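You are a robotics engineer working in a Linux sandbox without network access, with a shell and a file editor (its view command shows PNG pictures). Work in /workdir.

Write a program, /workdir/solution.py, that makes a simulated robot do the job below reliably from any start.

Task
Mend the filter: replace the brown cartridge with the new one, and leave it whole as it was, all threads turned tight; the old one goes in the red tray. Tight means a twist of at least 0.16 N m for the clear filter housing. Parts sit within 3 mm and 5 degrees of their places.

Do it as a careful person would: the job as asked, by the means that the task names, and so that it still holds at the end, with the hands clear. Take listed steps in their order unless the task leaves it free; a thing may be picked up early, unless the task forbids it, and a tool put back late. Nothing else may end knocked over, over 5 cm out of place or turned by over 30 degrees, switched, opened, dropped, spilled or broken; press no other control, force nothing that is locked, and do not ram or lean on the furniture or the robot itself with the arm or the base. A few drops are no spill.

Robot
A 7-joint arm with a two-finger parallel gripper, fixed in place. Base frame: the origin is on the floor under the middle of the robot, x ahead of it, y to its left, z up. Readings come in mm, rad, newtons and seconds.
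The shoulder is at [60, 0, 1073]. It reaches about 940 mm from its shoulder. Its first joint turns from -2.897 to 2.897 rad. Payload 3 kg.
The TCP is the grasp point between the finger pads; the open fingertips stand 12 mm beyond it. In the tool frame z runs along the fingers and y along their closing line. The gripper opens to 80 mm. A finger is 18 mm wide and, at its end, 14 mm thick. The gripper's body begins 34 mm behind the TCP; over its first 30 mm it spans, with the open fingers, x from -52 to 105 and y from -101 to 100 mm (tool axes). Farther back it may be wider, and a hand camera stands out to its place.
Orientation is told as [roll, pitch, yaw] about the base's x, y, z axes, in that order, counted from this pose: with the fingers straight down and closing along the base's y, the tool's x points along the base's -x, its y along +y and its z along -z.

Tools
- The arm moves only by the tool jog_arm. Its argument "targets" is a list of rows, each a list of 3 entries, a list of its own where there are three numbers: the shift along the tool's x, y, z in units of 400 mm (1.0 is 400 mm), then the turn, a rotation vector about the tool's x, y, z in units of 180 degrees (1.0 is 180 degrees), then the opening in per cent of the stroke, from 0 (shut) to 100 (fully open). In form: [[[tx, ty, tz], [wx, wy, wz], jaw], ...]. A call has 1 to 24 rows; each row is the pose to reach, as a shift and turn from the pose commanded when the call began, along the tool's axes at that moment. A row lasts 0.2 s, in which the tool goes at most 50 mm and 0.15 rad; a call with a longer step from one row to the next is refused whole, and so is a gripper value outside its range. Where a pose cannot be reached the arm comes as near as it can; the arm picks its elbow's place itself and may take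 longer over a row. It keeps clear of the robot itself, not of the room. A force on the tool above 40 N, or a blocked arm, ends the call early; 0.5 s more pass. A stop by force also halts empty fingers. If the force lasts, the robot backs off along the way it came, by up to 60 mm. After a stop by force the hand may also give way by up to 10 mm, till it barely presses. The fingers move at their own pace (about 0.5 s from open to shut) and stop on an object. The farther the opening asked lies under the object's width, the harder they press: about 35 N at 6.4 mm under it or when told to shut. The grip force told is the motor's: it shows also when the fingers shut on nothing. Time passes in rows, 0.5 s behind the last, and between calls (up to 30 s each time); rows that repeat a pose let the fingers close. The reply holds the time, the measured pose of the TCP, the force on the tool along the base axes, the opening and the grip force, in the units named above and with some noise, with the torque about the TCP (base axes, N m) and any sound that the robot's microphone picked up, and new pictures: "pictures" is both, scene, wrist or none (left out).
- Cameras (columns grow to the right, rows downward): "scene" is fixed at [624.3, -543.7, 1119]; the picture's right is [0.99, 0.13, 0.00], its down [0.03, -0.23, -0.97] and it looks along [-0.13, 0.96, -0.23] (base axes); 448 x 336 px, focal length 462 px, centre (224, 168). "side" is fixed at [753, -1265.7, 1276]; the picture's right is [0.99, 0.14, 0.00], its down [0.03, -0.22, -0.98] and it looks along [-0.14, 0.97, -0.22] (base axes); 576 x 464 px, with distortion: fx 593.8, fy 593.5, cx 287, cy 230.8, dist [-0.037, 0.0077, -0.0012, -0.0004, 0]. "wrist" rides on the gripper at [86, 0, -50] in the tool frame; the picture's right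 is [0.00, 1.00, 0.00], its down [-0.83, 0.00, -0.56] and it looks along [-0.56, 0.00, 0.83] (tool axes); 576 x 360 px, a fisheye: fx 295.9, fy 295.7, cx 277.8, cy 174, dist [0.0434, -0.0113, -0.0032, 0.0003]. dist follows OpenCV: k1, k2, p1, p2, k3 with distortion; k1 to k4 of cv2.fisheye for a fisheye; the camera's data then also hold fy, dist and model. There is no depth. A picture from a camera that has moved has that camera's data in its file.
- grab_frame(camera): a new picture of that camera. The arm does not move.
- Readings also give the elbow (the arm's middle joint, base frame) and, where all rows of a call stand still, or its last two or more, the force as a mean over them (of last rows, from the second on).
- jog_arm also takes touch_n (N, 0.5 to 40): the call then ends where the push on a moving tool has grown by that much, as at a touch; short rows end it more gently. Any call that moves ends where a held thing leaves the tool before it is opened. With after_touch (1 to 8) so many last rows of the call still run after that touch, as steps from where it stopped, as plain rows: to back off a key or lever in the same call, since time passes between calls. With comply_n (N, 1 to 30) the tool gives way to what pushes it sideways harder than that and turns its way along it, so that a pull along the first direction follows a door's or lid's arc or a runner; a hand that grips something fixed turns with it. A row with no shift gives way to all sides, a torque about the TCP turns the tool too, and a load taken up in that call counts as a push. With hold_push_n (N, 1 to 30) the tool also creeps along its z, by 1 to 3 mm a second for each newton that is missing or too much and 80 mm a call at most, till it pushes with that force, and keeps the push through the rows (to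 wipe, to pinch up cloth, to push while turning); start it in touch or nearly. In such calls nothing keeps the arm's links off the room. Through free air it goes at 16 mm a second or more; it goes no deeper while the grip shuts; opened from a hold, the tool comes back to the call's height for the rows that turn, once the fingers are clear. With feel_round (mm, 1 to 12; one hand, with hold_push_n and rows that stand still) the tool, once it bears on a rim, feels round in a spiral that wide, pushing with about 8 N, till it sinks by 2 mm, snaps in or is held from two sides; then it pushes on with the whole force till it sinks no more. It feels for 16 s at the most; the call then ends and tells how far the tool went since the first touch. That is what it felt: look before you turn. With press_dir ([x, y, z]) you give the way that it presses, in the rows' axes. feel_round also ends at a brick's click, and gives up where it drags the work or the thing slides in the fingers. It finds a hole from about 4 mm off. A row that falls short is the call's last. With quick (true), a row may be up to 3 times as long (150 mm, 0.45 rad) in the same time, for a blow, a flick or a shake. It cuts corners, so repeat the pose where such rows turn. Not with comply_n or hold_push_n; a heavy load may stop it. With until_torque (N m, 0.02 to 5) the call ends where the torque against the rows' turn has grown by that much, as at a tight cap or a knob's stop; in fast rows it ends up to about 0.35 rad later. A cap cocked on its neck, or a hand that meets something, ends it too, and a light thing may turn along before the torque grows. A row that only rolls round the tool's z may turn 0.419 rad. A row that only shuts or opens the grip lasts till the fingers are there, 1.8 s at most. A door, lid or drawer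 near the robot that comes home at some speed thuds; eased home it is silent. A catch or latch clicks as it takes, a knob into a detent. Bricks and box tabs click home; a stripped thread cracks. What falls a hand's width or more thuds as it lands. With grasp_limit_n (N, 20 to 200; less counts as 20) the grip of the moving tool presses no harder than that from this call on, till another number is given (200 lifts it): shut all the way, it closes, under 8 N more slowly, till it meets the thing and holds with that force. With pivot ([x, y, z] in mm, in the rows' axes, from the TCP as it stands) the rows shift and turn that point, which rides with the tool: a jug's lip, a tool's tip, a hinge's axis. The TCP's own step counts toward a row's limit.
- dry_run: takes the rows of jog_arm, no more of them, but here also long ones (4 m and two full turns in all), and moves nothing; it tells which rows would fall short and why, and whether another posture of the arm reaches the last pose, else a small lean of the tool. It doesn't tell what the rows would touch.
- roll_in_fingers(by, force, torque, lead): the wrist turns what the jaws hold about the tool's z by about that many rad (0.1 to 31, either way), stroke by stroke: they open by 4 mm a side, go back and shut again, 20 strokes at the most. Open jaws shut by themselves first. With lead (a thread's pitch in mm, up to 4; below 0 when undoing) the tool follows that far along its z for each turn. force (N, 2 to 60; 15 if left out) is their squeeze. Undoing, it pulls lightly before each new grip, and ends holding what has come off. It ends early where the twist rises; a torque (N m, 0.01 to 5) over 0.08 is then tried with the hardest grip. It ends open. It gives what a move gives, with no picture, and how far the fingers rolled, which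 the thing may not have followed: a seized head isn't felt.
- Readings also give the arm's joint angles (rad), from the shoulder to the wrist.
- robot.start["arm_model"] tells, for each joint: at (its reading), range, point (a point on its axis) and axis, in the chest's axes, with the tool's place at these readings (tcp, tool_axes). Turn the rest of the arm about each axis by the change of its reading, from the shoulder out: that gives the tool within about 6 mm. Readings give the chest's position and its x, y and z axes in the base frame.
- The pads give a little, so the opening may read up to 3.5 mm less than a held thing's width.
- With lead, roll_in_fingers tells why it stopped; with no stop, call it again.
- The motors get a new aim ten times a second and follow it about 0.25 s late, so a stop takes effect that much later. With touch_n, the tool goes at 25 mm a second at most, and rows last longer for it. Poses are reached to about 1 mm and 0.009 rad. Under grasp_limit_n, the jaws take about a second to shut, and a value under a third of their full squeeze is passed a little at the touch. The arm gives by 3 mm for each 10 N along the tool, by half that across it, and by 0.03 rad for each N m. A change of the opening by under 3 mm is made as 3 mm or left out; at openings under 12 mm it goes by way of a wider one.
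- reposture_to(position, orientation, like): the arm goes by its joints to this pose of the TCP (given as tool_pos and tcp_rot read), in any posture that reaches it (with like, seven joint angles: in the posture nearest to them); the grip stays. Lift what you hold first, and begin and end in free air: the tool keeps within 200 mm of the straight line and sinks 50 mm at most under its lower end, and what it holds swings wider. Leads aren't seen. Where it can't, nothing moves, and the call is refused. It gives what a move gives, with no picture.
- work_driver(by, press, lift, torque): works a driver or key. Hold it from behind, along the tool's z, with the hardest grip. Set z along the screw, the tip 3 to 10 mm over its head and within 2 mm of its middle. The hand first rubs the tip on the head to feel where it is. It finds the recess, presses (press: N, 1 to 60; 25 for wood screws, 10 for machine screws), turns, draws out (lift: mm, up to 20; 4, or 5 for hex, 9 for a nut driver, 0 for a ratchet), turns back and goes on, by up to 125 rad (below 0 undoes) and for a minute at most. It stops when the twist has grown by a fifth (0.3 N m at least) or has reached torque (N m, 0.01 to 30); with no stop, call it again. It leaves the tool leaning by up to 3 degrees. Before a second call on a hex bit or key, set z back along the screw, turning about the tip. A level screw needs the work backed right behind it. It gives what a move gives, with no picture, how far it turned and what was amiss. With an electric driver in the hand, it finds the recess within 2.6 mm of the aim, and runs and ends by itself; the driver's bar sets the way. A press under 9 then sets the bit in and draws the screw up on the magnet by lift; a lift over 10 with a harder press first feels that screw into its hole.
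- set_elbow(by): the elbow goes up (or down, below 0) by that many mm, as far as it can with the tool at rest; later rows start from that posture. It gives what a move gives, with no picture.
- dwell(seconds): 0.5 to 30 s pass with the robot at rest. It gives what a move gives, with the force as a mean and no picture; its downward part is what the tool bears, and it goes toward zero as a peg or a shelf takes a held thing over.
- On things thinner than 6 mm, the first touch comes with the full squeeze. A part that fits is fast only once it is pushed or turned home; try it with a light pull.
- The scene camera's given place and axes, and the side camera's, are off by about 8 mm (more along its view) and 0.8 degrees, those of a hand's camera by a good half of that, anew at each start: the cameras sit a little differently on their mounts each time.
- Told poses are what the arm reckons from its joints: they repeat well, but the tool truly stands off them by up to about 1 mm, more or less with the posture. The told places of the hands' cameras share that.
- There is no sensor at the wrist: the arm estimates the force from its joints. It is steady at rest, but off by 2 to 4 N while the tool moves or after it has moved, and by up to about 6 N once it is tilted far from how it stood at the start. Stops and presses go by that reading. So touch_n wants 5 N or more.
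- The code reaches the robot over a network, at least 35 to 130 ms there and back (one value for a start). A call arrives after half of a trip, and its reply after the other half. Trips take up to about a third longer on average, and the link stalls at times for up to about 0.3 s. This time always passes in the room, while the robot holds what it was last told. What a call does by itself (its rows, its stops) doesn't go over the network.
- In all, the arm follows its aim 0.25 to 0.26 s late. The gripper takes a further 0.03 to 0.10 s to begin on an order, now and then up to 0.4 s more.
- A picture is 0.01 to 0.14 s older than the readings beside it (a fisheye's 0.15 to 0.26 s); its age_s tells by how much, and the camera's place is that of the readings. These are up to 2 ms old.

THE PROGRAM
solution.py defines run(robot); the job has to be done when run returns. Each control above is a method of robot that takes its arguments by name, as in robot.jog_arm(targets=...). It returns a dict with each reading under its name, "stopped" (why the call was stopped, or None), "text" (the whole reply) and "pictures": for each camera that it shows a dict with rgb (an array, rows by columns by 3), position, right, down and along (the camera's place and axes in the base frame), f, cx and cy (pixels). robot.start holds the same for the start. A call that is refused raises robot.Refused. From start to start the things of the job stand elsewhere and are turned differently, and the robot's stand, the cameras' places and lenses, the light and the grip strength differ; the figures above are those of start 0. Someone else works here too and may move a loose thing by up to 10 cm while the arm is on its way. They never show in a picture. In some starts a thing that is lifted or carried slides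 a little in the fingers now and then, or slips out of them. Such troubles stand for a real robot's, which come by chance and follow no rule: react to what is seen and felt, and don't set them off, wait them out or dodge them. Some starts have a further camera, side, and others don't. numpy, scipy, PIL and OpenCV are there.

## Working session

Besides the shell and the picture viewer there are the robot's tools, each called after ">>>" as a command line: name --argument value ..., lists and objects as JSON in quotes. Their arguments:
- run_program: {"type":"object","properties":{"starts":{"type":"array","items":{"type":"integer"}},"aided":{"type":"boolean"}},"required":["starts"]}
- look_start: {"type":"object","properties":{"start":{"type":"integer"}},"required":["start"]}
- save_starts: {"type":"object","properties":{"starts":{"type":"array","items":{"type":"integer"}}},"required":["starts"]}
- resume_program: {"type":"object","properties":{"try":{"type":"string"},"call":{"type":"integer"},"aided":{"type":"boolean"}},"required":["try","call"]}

Start 0 reads:
clock: 0.0
tool_pos: [417.6, -76.3, 1118.7]
tcp_rot: [0.002, 0.0, -0.002]
contact_force: [0.0, 0.0, 0.0]
ft_torque: [0.01, 0.0, 0.0]
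grip_width: 80.1
grasp_force: 0.1
joint angles: [-0.187, -0.604, -0.021, 2.525, -0.012, 1.22, -0.199]
elbow: [-49.9, 19.0, 1379.8]
chest position: [-0.1, -0.0, 1073.0]
chest axes: [[1.0, 0.0, 0.0], [0.0, 1.0, 0.0], [0.0, 0.0, 1.0]]
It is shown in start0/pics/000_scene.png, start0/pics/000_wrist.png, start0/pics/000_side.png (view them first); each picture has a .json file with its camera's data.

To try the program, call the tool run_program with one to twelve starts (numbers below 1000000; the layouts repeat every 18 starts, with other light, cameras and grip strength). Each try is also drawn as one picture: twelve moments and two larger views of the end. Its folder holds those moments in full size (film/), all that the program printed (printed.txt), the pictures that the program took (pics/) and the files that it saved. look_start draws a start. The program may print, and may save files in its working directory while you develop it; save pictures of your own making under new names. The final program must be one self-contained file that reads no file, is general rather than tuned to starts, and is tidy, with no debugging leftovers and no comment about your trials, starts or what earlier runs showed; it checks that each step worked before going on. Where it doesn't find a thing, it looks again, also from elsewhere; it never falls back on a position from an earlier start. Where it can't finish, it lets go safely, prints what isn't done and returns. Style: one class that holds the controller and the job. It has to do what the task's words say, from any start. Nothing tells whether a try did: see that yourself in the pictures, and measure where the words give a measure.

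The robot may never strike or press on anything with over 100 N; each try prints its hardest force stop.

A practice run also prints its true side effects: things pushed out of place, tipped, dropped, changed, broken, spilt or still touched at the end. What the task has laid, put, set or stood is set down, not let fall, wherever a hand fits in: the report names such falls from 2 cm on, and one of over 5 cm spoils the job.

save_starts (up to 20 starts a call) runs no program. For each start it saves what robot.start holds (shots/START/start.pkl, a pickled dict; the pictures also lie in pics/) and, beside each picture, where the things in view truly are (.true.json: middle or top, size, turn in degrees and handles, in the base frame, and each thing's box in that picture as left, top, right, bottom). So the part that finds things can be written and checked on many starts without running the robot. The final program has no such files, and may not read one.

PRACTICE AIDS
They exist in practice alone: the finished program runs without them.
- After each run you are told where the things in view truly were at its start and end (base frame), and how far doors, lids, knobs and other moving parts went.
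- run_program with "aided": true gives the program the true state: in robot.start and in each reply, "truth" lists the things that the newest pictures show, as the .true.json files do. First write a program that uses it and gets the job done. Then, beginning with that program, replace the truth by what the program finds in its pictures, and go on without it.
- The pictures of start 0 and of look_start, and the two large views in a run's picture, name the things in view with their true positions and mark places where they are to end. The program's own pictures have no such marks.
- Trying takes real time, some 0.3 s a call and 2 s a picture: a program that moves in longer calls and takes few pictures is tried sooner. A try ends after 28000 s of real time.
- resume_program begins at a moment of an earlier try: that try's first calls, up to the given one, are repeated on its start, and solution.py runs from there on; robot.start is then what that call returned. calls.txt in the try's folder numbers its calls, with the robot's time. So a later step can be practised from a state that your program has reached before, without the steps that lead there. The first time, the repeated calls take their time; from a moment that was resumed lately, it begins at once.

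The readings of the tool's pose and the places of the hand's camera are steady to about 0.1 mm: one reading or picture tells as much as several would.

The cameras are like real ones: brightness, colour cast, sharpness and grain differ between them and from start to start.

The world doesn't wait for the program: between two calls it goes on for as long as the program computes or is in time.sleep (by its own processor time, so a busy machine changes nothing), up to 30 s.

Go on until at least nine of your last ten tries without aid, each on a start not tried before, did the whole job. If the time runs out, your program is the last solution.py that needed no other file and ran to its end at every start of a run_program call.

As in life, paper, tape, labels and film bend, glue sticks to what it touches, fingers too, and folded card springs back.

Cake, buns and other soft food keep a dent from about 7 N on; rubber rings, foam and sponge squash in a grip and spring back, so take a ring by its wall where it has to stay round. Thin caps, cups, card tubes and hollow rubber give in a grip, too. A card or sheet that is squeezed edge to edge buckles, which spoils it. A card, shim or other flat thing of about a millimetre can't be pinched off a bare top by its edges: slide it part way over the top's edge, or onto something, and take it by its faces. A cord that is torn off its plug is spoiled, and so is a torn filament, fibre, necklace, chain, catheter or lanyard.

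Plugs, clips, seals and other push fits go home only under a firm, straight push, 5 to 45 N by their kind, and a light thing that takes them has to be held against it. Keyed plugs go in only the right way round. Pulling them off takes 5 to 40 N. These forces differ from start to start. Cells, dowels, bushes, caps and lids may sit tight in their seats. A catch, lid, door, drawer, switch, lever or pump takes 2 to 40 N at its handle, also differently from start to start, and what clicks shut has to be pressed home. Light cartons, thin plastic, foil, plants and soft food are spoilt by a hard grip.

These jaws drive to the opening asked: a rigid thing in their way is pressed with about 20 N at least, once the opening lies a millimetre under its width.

```bash
cd /workdir; ls -laR . | head -50; cat start0/pics/*.json; nproc; free -g; python3 -c "import cv2, scipy, numpy; print(cv2.__version__, scipy.__version__, numpy.__version__)"; pip list 2>/dev/null
```

```text
.:
total 16
drwxr-xr-x  4 agent agent 4096 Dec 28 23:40 .
drwxr-xr-x 22 root  root  4096 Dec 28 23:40 ..
drwxr-xr-x  2 agent agent 4096 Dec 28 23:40 pics
drwxr-xr-x  3 agent agent 4096 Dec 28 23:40 start0

./pics:
total 8
drwxr-xr-x 2 agent agent 4096 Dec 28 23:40 .
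drwxr-xr-x 4 agent agent 4096 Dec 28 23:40 ..

./start0:
total 12
drwxr-xr-x 3 agent agent 4096 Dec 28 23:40 .
drwxr-xr-x 4 agent agent 4096 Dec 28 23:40 ..
drwxr-xr-x 2 agent agent 4096 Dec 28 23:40 pics

./start0/pics:
total 940
drwxr-xr-x 2 agent agent   4096 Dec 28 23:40 .
drwxr-xr-x 3 agent agent   4096 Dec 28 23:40 ..
-rw-r--r-- 1 agent agent    196 Jan  1  1970 000_scene.json
-rw-r--r-- 1 agent agent 249524 Jan  1  1970 000_scene.png
-rw-r--r-- 1 agent agent    276 Jan  1  1970 000_side.json
-rw-r--r-- 1 agent agent 391176 Jan  1  1970 000_side.png
-rw-r--r-- 1 agent agent    270 Jan  1  1970 000_wrist.json
-rw-r--r-- 1 agent agent 295693 Jan  1  1970 000_wrist.png
{"position": [624.3, -543.7, 1119.0], "right": [0.9916, 0.1294, 0.0], "down": [0.0302, -0.2311, -0.9725], "along": [-0.1258, 0.9643, -0.2331], "f": 461.6, "cx": 224.0, "cy": 168.0, "age_s": 0.053}{"position": [753.0, -1265.7, 1276.0], "right": [0.9897, 0.1432, 0.0], "down": [0.0313, -0.2164, -0.9758], "along": [-0.1397, 0.9657, -0.2187], "f": 593.8, "cx": 287.0, "cy": 230.8, "fy": 593.5, "dist": [-0.037, 0.0077, -0.0012, -0.0004, 0], "model": "radial", "age_s": 0.095}{"position": [330.7, -75.4, 1168.6], "right": [0.0021, 1.0, -0.001], "down": [0.8274, -0.0011, 0.5615], "along": [0.5615, -0.002, -0.8274], "f": 295.9, "cx": 277.8, "cy": 174.0, "fy": 295.7, "dist": [0.0434, -0.0113, -0.0032, 0.0003], "model": "fisheye", "age_s": 0.218}2
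               total        used        free      shared  buff/cache   available
Mem:               3           0           3           0           0           3
Swap:              0           0           0
4.12.0 1.16.1 2.3.5
```

View /workdir/start0/pics/000_scene.png

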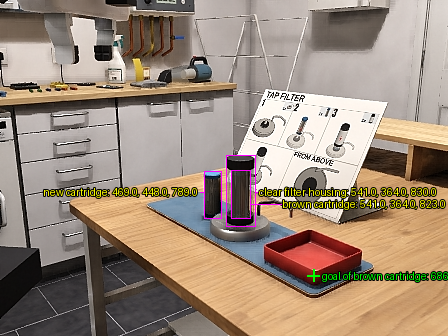

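View /workdir/start0/pics/000_wrist.png

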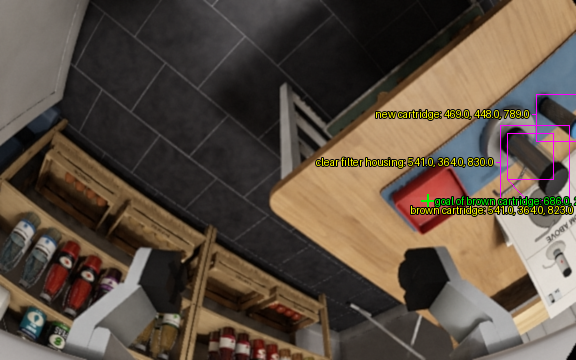

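View /workdir/start0/pics/000_side.png

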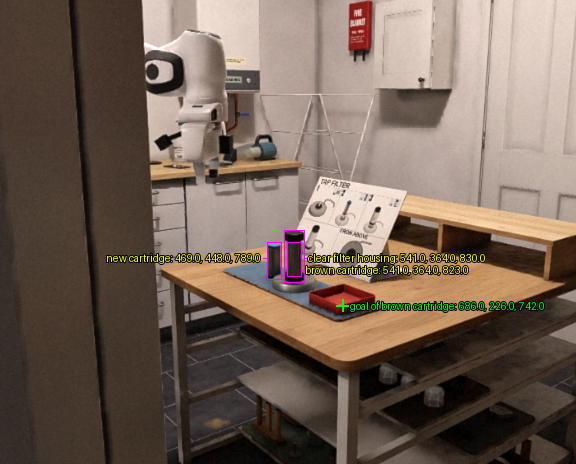

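>>> save_starts --starts '[0,1,2,3,4,5,6,7,8,9,10,11,12,13,14,15,16,17]'

```text
shots/0: start.pkl, pics/000_scene.true.json, pics/000_wrist.true.json, pics/000_side.true.json
shots/1: start.pkl, pics/000_scene.true.json, pics/000_wrist.true.json, pics/000_side.true.json
shots/2: start.pkl, pics/000_scene.true.json, pics/000_wrist.true.json, pics/000_side.true.json
shots/3: start.pkl, pics/000_scene.true.json, pics/000_wrist.true.json, pics/000_side.true.json
shots/4: start.pkl, pics/000_scene.true.json, pics/000_wrist.true.json, pics/000_side.true.json
shots/5: start.pkl, pics/000_scene.true.json, pics/000_wrist.true.json, pics/000_side.true.json
shots/6: start.pkl, pics/000_scene.true.json, pics/000_wrist.true.json, pics/000_side.true.json
shots/7: start.pkl, pics/000_scene.true.json, pics/000_wrist.true.json, pics/000_side.true.json
shots/8: start.pkl, pics/000_scene.true.json, pics/000_wrist.true.json, pics/000_side.true.json
shots/9: start.pkl, pics/000_scene.true.json, pics/000_wrist.true.json, pics/000_side.true.json
shots/10: start.pkl, pics/000_scene.true.json, pics/000_wrist.true.json, pics/000_side.true.json
shots/11: start.pkl, pics/000_scene.true.json, pics/000_wrist.true.json, pics/000_side.true.json
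shots/12: start.pkl, pics/000_scene.true.json, pics/000_wrist.true.json, pics/000_side.true.json
shots/13: start.pkl, pics/000_scene.true.json, pics/000_wrist.true.json, pics/000_side.true.json
shots/14: start.pkl, pics/000_scene.true.json, pics/000_wrist.true.json, pics/000_side.true.json
shots/15: start.pkl, pics/000_scene.true.json, pics/000_wrist.true.json, pics/000_side.true.json
shots/16: start.pkl, pics/000_scene.true.json, pics/000_wrist.true.json, pics/000_side.true.json
shots/17: start.pkl, pics/000_scene.true.json, pics/000_wrist.true.json, pics/000_side.true.json
```

```bash
cd /workdir; ls shots/0 shots/0/pics; cat shots/0/pics/000_scene.true.json; echo; python3 -c "
import pickle
s=pickle.load(open('shots/0/start.pkl','rb'))
for k,v in s.items():
    if k=='pictures':
        for c,p in v.items(): print(c,{a:(b if a!='rgb' else b.shape) for a,b in p.items()})
    else: print(k,v)
"
python3 -c "
import pickle,json
for i in range(18):
    s=pickle.load(open(f'shots/{i}/start.pkl','rb'))
    print(i,s['tool_pos'],s['tcp_rot'],list(s['pictures']),s.get('chest position'), s['pictures']['scene']['position'], s['pictures']['scene']['f'])
    t=json.load(open(f'shots/{i}/pics/000_scene.true.json'))
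    print('   ',t)
"
```

```text
shots/0:
pics
start.pkl

shots/0/pics:
000_scene.json
000_scene.png
000_scene.true.json
000_side.json
000_side.png
000_side.true.json
000_wrist.json
000_wrist.png
000_wrist.true.json
{"time_s": 0.0, "things": [{"name": "new cartridge", "centre": [469.0, 448.0, 789.0], "size": [40.0, 40.0, 103.0], "yaw": -9.0, "tilt": 0, "foot_top_z": [738.0, 841.0], "box": [204, 171, 221, 218]}, {"name": "clear filter housing", "centre": [541.0, 364.0, 830.0], "size": [59.0, 59.0, 139.0], "yaw": -45.0, "tilt": 0, "foot_top_z": [760.0, 899.0], "box": [226, 155, 255, 226]}, {"name": "brown cartridge", "centre": [541.0, 364.0, 823.0], "size": [40.0, 40.0, 103.0], "yaw": -45.0, "tilt": 0, "foot_top_z": [772.0, 875.0], "box": [231, 170, 250, 218]}, {"name": "red tray", "top": [686.0, 226.0, 742.0], "size": [120.0, 120.0], "yaw": -45.0}]}
stopped None
text clock: 0.0
tool_pos: [417.6, -76.3, 1118.7]
tcp_rot: [0.002, 0.0, -0.002]
contact_force: [0.0, 0.0, 0.0]
ft_torque: [0.01, 0.0, 0.0]
grip_width: 80.1
grasp_force: 0.1
joint angles: [-0.187, -0.604, -0.021, 2.525, -0.012, 1.22, -0.199]
elbow: [-49.9, 19.0, 1379.8]
chest position: [-0.1, -0.0, 1073.0]
chest axes: [[1.0, 0.0, 0.0], [0.0, 1.0, 0.0], [0.0, 0.0, 1.0]]
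clock 0.0
tool_pos [417.6, -76.3, 1118.7]
tcp_rot [0.002, 0.0, -0.002]
contact_force [0.0, 0.0, 0.0]
ft_torque [0.01, 0.0, 0.0]
grip_width 80.1
grasp_force 0.1
joint angles [-0.187, -0.604, -0.021, 2.525, -0.012, 1.22, -0.199]
elbow [-49.9, 19.0, 1379.8]
chest position [-0.1, -0.0, 1073.0]
chest axes [[1.0, 0.0, 0.0], [0.0, 1.0, 0.0], [0.0, 0.0, 1.0]]
scene {'position': array([ 624.3, -543.7, 1119. ]), 'right': array([0.9916, 0.1294, 0.    ]), 'down': array([ 0.0302, -0.2311, -0.9725]), 'along': array([-0.1258,  0.9643, -0.2331]), 'f': 461.6, 'cx': 224.0, 'cy': 168.0, 'age_s': 0.053, 'rgb': (336, 448, 3)}
wrist {'position': array([ 330.7,  -75.4, 1168.6]), 'right': array([ 0.0021,  1.    , -0.001 ]), 'down': array([ 0.8274, -0.0011,  0.5615]), 'along': array([ 0.5615, -0.002 , -0.8274]), 'f': 295.9, 'cx': 277.8, 'cy': 174.0, 'fy': 295.7, 'dist': array([ 0.0434, -0.0113, -0.0032,  0.0003]), 'model': 'fisheye', 'age_s': 0.218, 'rgb': (360, 576, 3)}
side {'position': array([  753. , -1265.7,  1276. ]), 'right': array([0.9897, 0.1432, 0.    ]), 'down': array([ 0.0313, -0.2164, -0.9758]), 'along': array([-0.1397,  0.9657, -0.2187]), 'f': 593.8, 'cx': 287.0, 'cy': 230.8, 'fy': 593.5, 'dist': array([-0.037 ,  0.0077, -0.0012, -0.0004,  0.    ]), 'model': 'radial', 'age_s': 0.095, 'rgb': (464, 576, 3)}
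arm_model {'at': [-0.18727, -0.60406, -0.02077, 2.52514, -0.01152, 1.22016, -0.19949], 'range': [[-2.86234, 2.86234], [-1.72788, 1.72788], [-2.86234, 2.86234], [0.10472, 3.03687], [-2.86234, 2.86234], [-0.57596, 3.12414], [-3.64774, 2.07694]], 'point': [[60.0, 0.0, 0.0], [60.0, 0.0, 0.0], [-116.3, 33.4, 260.1], [-50.0, 19.1, 306.9], [331.1, -59.2, 252.6], [331.1, -59.2, 252.6], [417.4, -76.6, 145.6]], 'axis': [[0.0, 0.0, 1.0], [0.1861, 0.9825, 0.0], [-0.558, 0.1057, 0.8231], [0.2028, 0.9791, 0.0118], [0.9205, -0.1865, -0.3433], [0.199, 0.98, 0.001], [0.0004, 0.0009, -1.0]], 'slides': [False, False, False, False, False, False, False], 'tcp': [417.4, -76.5, 45.6], 'tool_axes': [[-1.0, 0.0009, -0.0004], [0.0009, 1.0, 0.0009], [0.0004, 0.0009, -1.0]]}
0 [417.6, -76.3, 1118.7] [0.002, 0.0, -0.002] ['scene', 'wrist', 'side'] [-0.1, -0.0, 1073.0] [ 624.3 -543.7 1119. ] 461.6
    {'time_s': 0.0, 'things': [{'name': 'new cartridge', 'centre': [469.0, 448.0, 789.0], 'size': [40.0, 40.0, 103.0], 'yaw': -9.0, 'tilt': 0, 'foot_top_z': [738.0, 841.0], 'box': [204, 171, 221, 218]}, {'name': 'clear filter housing', 'centre': [541.0, 364.0, 830.0], 'size': [59.0, 59.0, 139.0], 'yaw': -45.0, 'tilt': 0, 'foot_top_z': [760.0, 899.0], 'box': [226, 155, 255, 226]}, {'name': 'brown cartridge', 'centre': [541.0, 364.0, 823.0], 'size': [40.0, 40.0, 103.0], 'yaw': -45.0, 'tilt': 0, 'foot_top_z': [772.0, 875.0], 'box': [231, 170, 250, 218]}, {'name': 'red tray', 'top': [686.0, 226.0, 742.0], 'size': [120.0, 120.0], 'yaw': -45.0}]}
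1 [398.2, 276.9, 1020.0] [0.0, 0.0, 0.0] ['scene', 'wrist', 'side'] [0.1, -0.0, 1073.0] [ 786.3 -226.5 1459.9] 461.6
    {'time_s': 0.0, 'things': [{'name': 'new cartridge', 'centre': [586.0, 578.0, 789.0], 'size': [40.0, 40.0, 103.0], 'yaw': -11.0, 'tilt': 0, 'foot_top_z': [738.0, 841.0], 'box': [227, 132, 246, 178]}, {'name': 'clear filter housing', 'centre': [682.0, 435.0, 830.0], 'size': [59.0, 59.0, 139.0], 'yaw': -45.0, 'tilt': 0, 'foot_top_z': [760.0, 899.0], 'box': [249, 156, 283, 227]}, {'name': 'brown cartridge', 'centre': [682.0, 435.0, 823.0], 'size': [40.0, 40.0, 103.0], 'yaw': -45.0, 'tilt': 0, 'foot_top_z': [772.0, 875.0], 'box': [254, 180, 276, 219]}, {'name': 'red tray', 'top': [827.0, 297.0, 742.0], 'size': [120.0, 120.0], 'yaw': -45.0}, {'name': 'filter foot', 'centre': [695.0, 429.0, 771.0], 'size': [155.0, 139.0, 66.0], 'yaw': -45.0, 'tilt': 0, 'foot_top_z': [738.0, 804.0], 'box': [232, 196, 319, 247]}, {'name': 'blue filter mat', 'centre': [686.0, 438.0, 734.0], 'size': [560.0, 170.0, 8.0], 'yaw': -45.0, 'tilt': 0, 'foot_top_z': [730.0, 738.0], 'box': [175, 142, 387, 336]}]}
2 [175.0, 429.1, 1026.0] [0.0, 0.0, 0.0] ['scene', 'wrist', 'side'] [-0.1, 0.1, 1073.0] [-948.1  850.8 1377.7] 461.6
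    {'time_s': 0.0, 'things': [{'name': 'new cartridge', 'centre': [470.0, 681.0, 789.0], 'size': [40.0, 40.0, 103.0], 'yaw': -107.0, 'tilt': 0, 'foot_top_z': [738.0, 841.0], 'box': [191, 204, 204, 237]}, {'name': 'clear filter housing', 'centre': [576.0, 470.0, 830.0], 'size': [59.0, 59.0, 139.0], 'yaw': -45.0, 'tilt': 0, 'foot_top_z': [760.0, 899.0], 'box': [243, 174, 260, 216]}, {'name': 'brown cartridge', 'centre': [576.0, 470.0, 823.0], 'size': [40.0, 40.0, 103.0], 'yaw': -45.0, 'tilt': 0, 'foot_top_z': [772.0, 875.0], 'box': [246, 184, 257, 211]}, {'name': 'red tray', 'top': [721.0, 332.0, 742.0], 'size': [120.0, 120.0], 'yaw': -45.0}]}
3 [85.4, 473.6, 1074.8] [0.0, -0.002, 0.002] ['scene', 'wrist', 'side'] [0.1, 0.0, 1073.1] [ 855.3 -732.5 1193.7] 461.6
    {'time_s': 0.0, 'things': [{'name': 'new cartridge', 'centre': [504.0, 514.0, 789.0], 'size': [40.0, 40.0, 103.0], 'yaw': 59.0, 'tilt': 0, 'foot_top_z': [738.0, 841.0], 'box': [218, 186, 232, 224]}, {'name': 'clear filter housing', 'centre': [612.0, 435.0, 830.0], 'size': [59.0, 59.0, 139.0], 'yaw': -45.0, 'tilt': 0, 'foot_top_z': [760.0, 899.0], 'box': [244, 175, 267, 231]}, {'name': 'brown cartridge', 'centre': [612.0, 435.0, 823.0], 'size': [40.0, 40.0, 103.0], 'yaw': -45.0, 'tilt': 0, 'foot_top_z': [772.0, 875.0], 'box': [248, 187, 263, 225]}, {'name': 'red tray', 'top': [757.0, 297.0, 742.0], 'size': [120.0, 120.0], 'yaw': -45.0}]}
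4 [166.1, 481.9, 1096.1] [0.0, 0.0, 0.0] ['scene', 'wrist', 'side'] [-0.1, -0.0, 1072.9] [ 663.4 -677.4 1182.6] 461.6
    {'time_s': 0.0, 'things': [{'name': 'new cartridge', 'centre': [383.0, 599.0, 789.0], 'size': [40.0, 40.0, 103.0], 'yaw': 90.0, 'tilt': 0, 'foot_top_z': [738.0, 841.0], 'box': [202, 176, 216, 214]}, {'name': 'clear filter housing', 'centre': [470.0, 435.0, 830.0], 'size': [59.0, 59.0, 139.0], 'yaw': -45.0, 'tilt': 0, 'foot_top_z': [760.0, 899.0], 'box': [217, 171, 241, 230]}, {'name': 'brown cartridge', 'centre': [470.0, 435.0, 823.0], 'size': [40.0, 40.0, 103.0], 'yaw': -45.0, 'tilt': 0, 'foot_top_z': [772.0, 875.0], 'box': [221, 184, 237, 223]}, {'name': 'red tray', 'top': [615.0, 297.0, 742.0], 'size': [120.0, 120.0], 'yaw': -45.0}]}
5 [366.0, 319.2, 1102.4] [-0.002, 0.0, 0.0] ['scene', 'wrist', 'side'] [0.2, 0.1, 1073.0] [ 729.3  -82.6 1526. ] 414.1
    {'time_s': 0.0, 'things': [{'name': 'new cartridge', 'centre': [381.0, 586.0, 789.0], 'size': [40.0, 40.0, 103.0], 'yaw': -99.0, 'tilt': 0, 'foot_top_z': [738.0, 841.0], 'box': [210, 109, 227, 149]}, {'name': 'clear filter housing', 'centre': [541.0, 435.0, 830.0], 'size': [59.0, 59.0, 139.0], 'yaw': -45.0, 'tilt': 0, 'foot_top_z': [760.0, 899.0], 'box': [241, 151, 271, 213]}, {'name': 'brown cartridge', 'centre': [541.0, 435.0, 823.0], 'size': [40.0, 40.0, 103.0], 'yaw': -45.0, 'tilt': 0, 'foot_top_z': [772.0, 875.0], 'box': [245, 177, 265, 206]}, {'name': 'red tray', 'top': [686.0, 297.0, 742.0], 'size': [120.0, 120.0], 'yaw': -45.0}, {'name': 'filter foot', 'centre': [553.0, 429.0, 771.0], 'size': [155.0, 139.0, 66.0], 'yaw': -45.0, 'tilt': 0, 'foot_top_z': [738.0, 804.0], 'box': [225, 183, 301, 232]}, {'name': 'blue filter mat', 'centre': [544.0, 438.0, 734.0], 'size': [560.0, 170.0, 8.0], 'yaw':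 -45.0, 'tilt': 0, 'foot_top_z': [730.0, 738.0], 'box': [187, 122, 349, 336]}]}
6 [58.4, 490.4, 1113.1] [0.0, 0.0, 0.002] ['scene', 'wrist', 'side'] [0.2, 0.1, 1073.1] [ 339.3 -146.3 1505.1] 454.3
    {'time_s': 0.0, 'things': [{'name': 'new cartridge', 'centre': [240.0, 521.0, 750.0], 'size': [40.0, 40.0, 103.0], 'yaw': -45.0, 'tilt': 90, 'foot_top_z': [726.0, 773.0], 'box': [153, 186, 200, 226]}, {'name': 'clear filter housing', 'centre': [470.0, 506.0, 830.0], 'size': [59.0, 59.0, 139.0], 'yaw': -45.0, 'tilt': 0, 'foot_top_z': [760.0, 899.0], 'box': [268, 151, 303, 218]}, {'name': 'brown cartridge', 'centre': [470.0, 506.0, 823.0], 'size': [40.0, 40.0, 103.0], 'yaw': -45.0, 'tilt': 0, 'foot_top_z': [772.0, 875.0], 'box': [273, 174, 296, 211]}, {'name': 'red tray', 'top': [615.0, 368.0, 742.0], 'size': [120.0, 120.0], 'yaw': -45.0}]}
7 [517.9, -1.9, 1077.0] [0.0, 0.0, 0.0] ['scene', 'wrist', 'side'] [0.1, -0.0, 1073.0] [ 861.  -368.6 1059.9] 461.6
    {'time_s': 0.0, 'things': [{'name': 'new cartridge', 'centre': [284.0, 556.0, 789.0], 'size': [40.0, 40.0, 103.0], 'yaw': 140.0, 'tilt': 0, 'foot_top_z': [738.0, 841.0], 'box': [182, 180, 198, 225]}, {'name': 'clear filter housing', 'centre': [470.0, 435.0, 830.0], 'size': [59.0, 59.0, 139.0], 'yaw': -45.0, 'tilt': 0, 'foot_top_z': [760.0, 899.0], 'box': [222, 170, 251, 244]}, {'name': 'brown cartridge', 'centre': [470.0, 435.0, 823.0], 'size': [40.0, 40.0, 103.0], 'yaw': -45.0, 'tilt': 0, 'foot_top_z': [772.0, 875.0], 'box': [226, 185, 247, 236]}, {'name': 'red tray', 'top': [615.0, 297.0, 742.0], 'size': [120.0, 120.0], 'yaw': -45.0}]}
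8 [417.4, 336.3, 1051.2] [0.0, 0.0, 0.0] ['scene', 'wrist', 'side'] [-0.0, 0.1, 1073.0] [ 117.9  753.  1522.9] 461.6
    {'time_s': 0.0, 'things': [{'name': 'new cartridge', 'centre': [514.0, 674.0, 789.0], 'size': [40.0, 40.0, 103.0], 'yaw': 144.0, 'tilt': 0, 'foot_top_z': [738.0, 841.0], 'box': [148, 260, 177, 309]}, {'name': 'clear filter housing', 'centre': [612.0, 506.0, 830.0], 'size': [59.0, 59.0, 139.0], 'yaw': -45.0, 'tilt': 0, 'foot_top_z': [760.0, 899.0], 'box': [207, 164, 239, 232]}, {'name': 'brown cartridge', 'centre': [612.0, 506.0, 823.0], 'size': [40.0, 40.0, 103.0], 'yaw': -45.0, 'tilt': 0, 'foot_top_z': [772.0, 875.0], 'box': [213, 192, 233, 224]}, {'name': 'red tray', 'top': [757.0, 368.0, 742.0], 'size': [120.0, 120.0], 'yaw': -45.0}, {'name': 'filter foot', 'centre': [624.0, 500.0, 771.0], 'size': [155.0, 139.0, 66.0], 'yaw': -45.0, 'tilt': 0, 'foot_top_z': [738.0, 804.0], 'box': [192, 171, 255, 252]}, {'name': 'blue filter mat', 'centre': [615.0, 509.0, 734.0], 'size': [560.0, 170.0, 8.0], 'yaw': -45.0, 'tilt': 0, 'foot_top_z': [730.0, 738.0], 'box': [127, 132, 289, 336]}]}
9 [110.6, 436.6, 1099.1] [0.0, 0.0, 0.0] ['scene', 'wrist', 'side'] [0.0, 0.0, 1073.1] [ 686.  -712.9 1162.3] 461.6
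    {'time_s': 0.0, 'things': [{'name': 'new cartridge', 'centre': [514.0, 671.0, 750.0], 'size': [40.0, 40.0, 103.0], 'yaw': -45.0, 'tilt': 90, 'foot_top_z': [728.0, 772.0], 'box': [258, 197, 280, 213]}, {'name': 'clear filter housing', 'centre': [506.0, 470.0, 830.0], 'size': [59.0, 59.0, 139.0], 'yaw': -45.0, 'tilt': 0, 'foot_top_z': [760.0, 899.0], 'box': [240, 171, 263, 227]}, {'name': 'brown cartridge', 'centre': [506.0, 470.0, 823.0], 'size': [40.0, 40.0, 103.0], 'yaw': -45.0, 'tilt': 0, 'foot_top_z': [772.0, 875.0], 'box': [243, 183, 259, 221]}, {'name': 'red tray', 'top': [651.0, 332.0, 742.0], 'size': [120.0, 120.0], 'yaw': -45.0}]}
10 [480.8, 62.0, 1027.4] [0.0, 0.002, 0.002] ['scene', 'wrist', 'side'] [0.1, -0.0, 1073.1] [ -81.9  601.5 1580.1] 418.2
    {'time_s': 0.0, 'things': [{'name': 'new cartridge', 'centre': [288.0, 578.0, 789.0], 'size': [40.0, 40.0, 103.0], 'yaw': -26.0, 'tilt': 0, 'foot_top_z': [738.0, 841.0], 'box': [179, 254, 202, 294]}, {'name': 'clear filter housing', 'centre': [470.0, 506.0, 830.0], 'size': [59.0, 59.0, 139.0], 'yaw': -45.0, 'tilt': 0, 'foot_top_z': [760.0, 899.0], 'box': [188, 157, 217, 214]}, {'name': 'brown cartridge', 'centre': [470.0, 506.0, 823.0], 'size': [40.0, 40.0, 103.0], 'yaw': -45.0, 'tilt': 0, 'foot_top_z': [772.0, 875.0], 'box': [194, 180, 213, 208]}, {'name': 'red tray', 'top': [615.0, 368.0, 742.0], 'size': [120.0, 120.0], 'yaw': -45.0}, {'name': 'red tray', 'centre': [615.0, 368.0, 753.0], 'size': [130.0, 130.0, 30.0], 'yaw': -45.0, 'tilt': 0, 'foot_top_z': [738.0, 768.0], 'box': [210, 123, 274, 177]}]}
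11 [388.5, 133.0, 1104.1] [0.0, -0.002, 0.0] ['scene', 'wrist', 'side'] [0.0, 0.1, 1073.0] [ -53.6 1009.3 1355.7] 432.6
    {'time_s': 0.0, 'things': [{'name': 'new cartridge', 'centre': [421.0, 614.0, 789.0], 'size': [40.0, 40.0, 103.0], 'yaw': -158.0, 'tilt': 0, 'foot_top_z': [738.0, 841.0], 'box': [212, 232, 234, 286]}, {'name': 'clear filter housing', 'centre': [506.0, 541.0, 830.0], 'size': [59.0, 59.0, 139.0], 'yaw': -45.0, 'tilt': 0, 'foot_top_z': [760.0, 899.0], 'box': [208, 172, 238, 239]}, {'name': 'brown cartridge', 'centre': [506.0, 541.0, 823.0], 'size': [40.0, 40.0, 103.0], 'yaw': -45.0, 'tilt': 0, 'foot_top_z': [772.0, 875.0], 'box': [214, 194, 233, 233]}, {'name': 'red tray', 'top': [651.0, 403.0, 742.0], 'size': [120.0, 120.0], 'yaw': -45.0}]}
12 [167.9, 494.6, 1053.1] [0.0, 0.0, 0.0] ['scene', 'wrist', 'side'] [0.0, -0.0, 1073.0] [ 839.5  -49.1 1463.1] 424.3
    {'time_s': 0.0, 'things': [{'name': 'new cartridge', 'centre': [386.0, 653.0, 789.0], 'size': [40.0, 40.0, 103.0], 'yaw': 16.0, 'tilt': 0, 'foot_top_z': [738.0, 841.0], 'box': [201, 115, 219, 157]}, {'name': 'clear filter housing', 'centre': [576.0, 541.0, 830.0], 'size': [59.0, 59.0, 139.0], 'yaw': -45.0, 'tilt': 0, 'foot_top_z': [760.0, 899.0], 'box': [244, 145, 275, 212]}, {'name': 'brown cartridge', 'centre': [576.0, 541.0, 823.0], 'size': [40.0, 40.0, 103.0], 'yaw': -45.0, 'tilt': 0, 'foot_top_z': [772.0, 875.0], 'box': [248, 169, 269, 205]}, {'name': 'red tray', 'top': [721.0, 403.0, 742.0], 'size': [120.0, 120.0], 'yaw': -45.0}]}
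13 [324.2, 456.9, 1076.6] [-0.002, 0.002, -0.002] ['scene', 'wrist', 'side'] [-0.1, -0.1, 1073.2] [1017.6 -613.5 1165.5] 461.6
    {'time_s': 0.0, 'things': [{'name': 'new cartridge', 'centre': [359.0, 557.0, 750.0], 'size': [40.0, 40.0, 103.0], 'yaw': 128.0, 'tilt': 90, 'foot_top_z': [722.0, 778.0], 'box': [158, 193, 194, 209]}, {'name': 'clear filter housing', 'centre': [647.0, 470.0, 830.0], 'size': [59.0, 59.0, 139.0], 'yaw': -45.0, 'tilt': 0, 'foot_top_z': [760.0, 899.0], 'box': [246, 165, 269, 223]}, {'name': 'brown cartridge', 'centre': [647.0, 470.0, 823.0], 'size': [40.0, 40.0, 103.0], 'yaw': -45.0, 'tilt': 0, 'foot_top_z': [772.0, 875.0], 'box': [249, 177, 265, 216]}, {'name': 'red tray', 'top': [792.0, 332.0, 742.0], 'size': [120.0, 120.0], 'yaw': -45.0}]}
14 [410.5, 2.2, 1036.2] [0.0, -0.002, 0.004] ['scene', 'wrist', 'side'] [-0.1, -0.0, 1072.9] [ 389.4 -608.8 1495.9] 440.8
    {'time_s': 0.0, 'things': [{'name': 'new cartridge', 'centre': [548.0, 141.0, 750.0], 'size': [40.0, 40.0, 103.0], 'yaw': -89.0, 'tilt': 90, 'foot_top_z': [725.0, 775.0], 'box': [149, 155, 195, 182]}, {'name': 'clear filter housing', 'centre': [690.0, -75.0, 830.0], 'size': [59.0, 59.0, 139.0], 'yaw': -90.0, 'tilt': 0, 'foot_top_z': [760.0, 899.0], 'box': [250, 160, 284, 227]}, {'name': 'brown cartridge', 'centre': [690.0, -75.0, 823.0], 'size': [40.0, 40.0, 103.0], 'yaw': -90.0, 'tilt': 0, 'foot_top_z': [772.0, 875.0], 'box': [255, 185, 277, 220]}, {'name': 'red tray', 'top': [695.0, -275.0, 742.0], 'size': [120.0, 120.0], 'yaw': -90.0}, {'name': 'filter foot', 'centre': [695.0, -87.0, 771.0], 'size': [155.0, 139.0, 66.0], 'yaw': -90.0, 'tilt': 0, 'foot_top_z': [738.0, 804.0], 'box': [233, 195, 315, 246]}, {'name': 'blue filter mat', 'centre': [695.0, -75.0, 734.0], 'size': [560.0, 170.0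, 8.0], 'yaw': -90.0, 'tilt': 0, 'foot_top_z': [730.0, 738.0], 'box': [191, 136, 368, 336]}]}
15 [477.1, -89.1, 1034.0] [0.0, 0.0, 0.0] ['scene', 'wrist', 'side'] [0.1, 0.0, 1073.1] [-604.8  441.4 1205.7] 461.6
    {'time_s': 0.0, 'things': [{'name': 'new cartridge', 'centre': [503.0, 474.0, 789.0], 'size': [40.0, 40.0, 103.0], 'yaw': 140.0, 'tilt': 0, 'foot_top_z': [738.0, 841.0], 'box': [155, 212, 172, 256]}, {'name': 'clear filter housing', 'centre': [541.0, 364.0, 830.0], 'size': [59.0, 59.0, 139.0], 'yaw': -45.0, 'tilt': 0, 'foot_top_z': [760.0, 899.0], 'box': [195, 184, 218, 242]}, {'name': 'brown cartridge', 'centre': [541.0, 364.0, 823.0], 'size': [40.0, 40.0, 103.0], 'yaw': -45.0, 'tilt': 0, 'foot_top_z': [772.0, 875.0], 'box': [198, 197, 214, 236]}, {'name': 'red tray', 'top': [686.0, 226.0, 742.0], 'size': [120.0, 120.0], 'yaw': -45.0}]}
16 [148.8, 382.1, 1053.1] [-0.002, 0.0, -0.002] ['scene', 'wrist', 'side'] [-0.1, 0.2, 1073.0] [ 390.6 -458.1 1123. ] 461.6
    {'time_s': 0.0, 'things': [{'name': 'new cartridge', 'centre': [366.0, 436.0, 789.0], 'size': [40.0, 40.0, 103.0], 'yaw': -103.0, 'tilt': 0, 'foot_top_z': [738.0, 841.0], 'box': [176, 194, 197, 248]}, {'name': 'clear filter housing', 'centre': [506.0, 400.0, 830.0], 'size': [59.0, 59.0, 139.0], 'yaw': -45.0, 'tilt': 0, 'foot_top_z': [760.0, 899.0], 'box': [242, 168, 274, 246]}, {'name': 'brown cartridge', 'centre': [506.0, 400.0, 823.0], 'size': [40.0, 40.0, 103.0], 'yaw': -45.0, 'tilt': 0, 'foot_top_z': [772.0, 875.0], 'box': [247, 186, 268, 237]}, {'name': 'red tray', 'top': [651.0, 262.0, 742.0], 'size': [120.0, 120.0], 'yaw': -45.0}]}
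17 [213.7, 325.8, 1044.5] [-0.002, 0.0, 0.0] ['scene', 'wrist', 'side'] [-0.0, -0.0, 1072.9] [ 875.8  -22.7 1595.3] 406.0
    {'time_s': 0.0, 'things': [{'name': 'new cartridge', 'centre': [547.0, 690.0, 789.0], 'size': [40.0, 40.0, 103.0], 'yaw': -65.0, 'tilt': 0, 'foot_top_z': [738.0, 841.0], 'box': [252, 108, 269, 145]}, {'name': 'clear filter housing', 'centre': [612.0, 506.0, 830.0], 'size': [59.0, 59.0, 139.0], 'yaw': -45.0, 'tilt': 0, 'foot_top_z': [760.0, 899.0], 'box': [234, 144, 262, 200]}, {'name': 'brown cartridge', 'centre': [612.0, 506.0, 823.0], 'size': [40.0, 40.0, 103.0], 'yaw': -45.0, 'tilt': 0, 'foot_top_z': [772.0, 875.0], 'box': [238, 167, 256, 194]}, {'name': 'red tray', 'top': [757.0, 368.0, 742.0], 'size': [120.0, 120.0], 'yaw': -45.0}]}
```

```bash
cd /workdir; mkdir -p dev; python3 -c "
import pickle,cv2,numpy as np
for cam,name,cols in (('scene','m_scene',3),('wrist','m_wrist',3)):
  for part in range(2):
    ims=[]
    for i in range(part*9,part*9+9):
        s=pickle.load(open(f'shots/{i}/start.pkl','rb'))
        im=s['pictures'][cam]['rgb'][:,:,::-1].copy()
        cv2.putText(im,str(i),(5,25),0,0.9,(0,255,255),2)
        ims.append(im)
    m=np.vstack([np.hstack(ims[r*3:r*3+3]) for r in range(3)])
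    cv2.imwrite(f'dev/{name}{part}.png',m)
"
```

```text
(no output)
```

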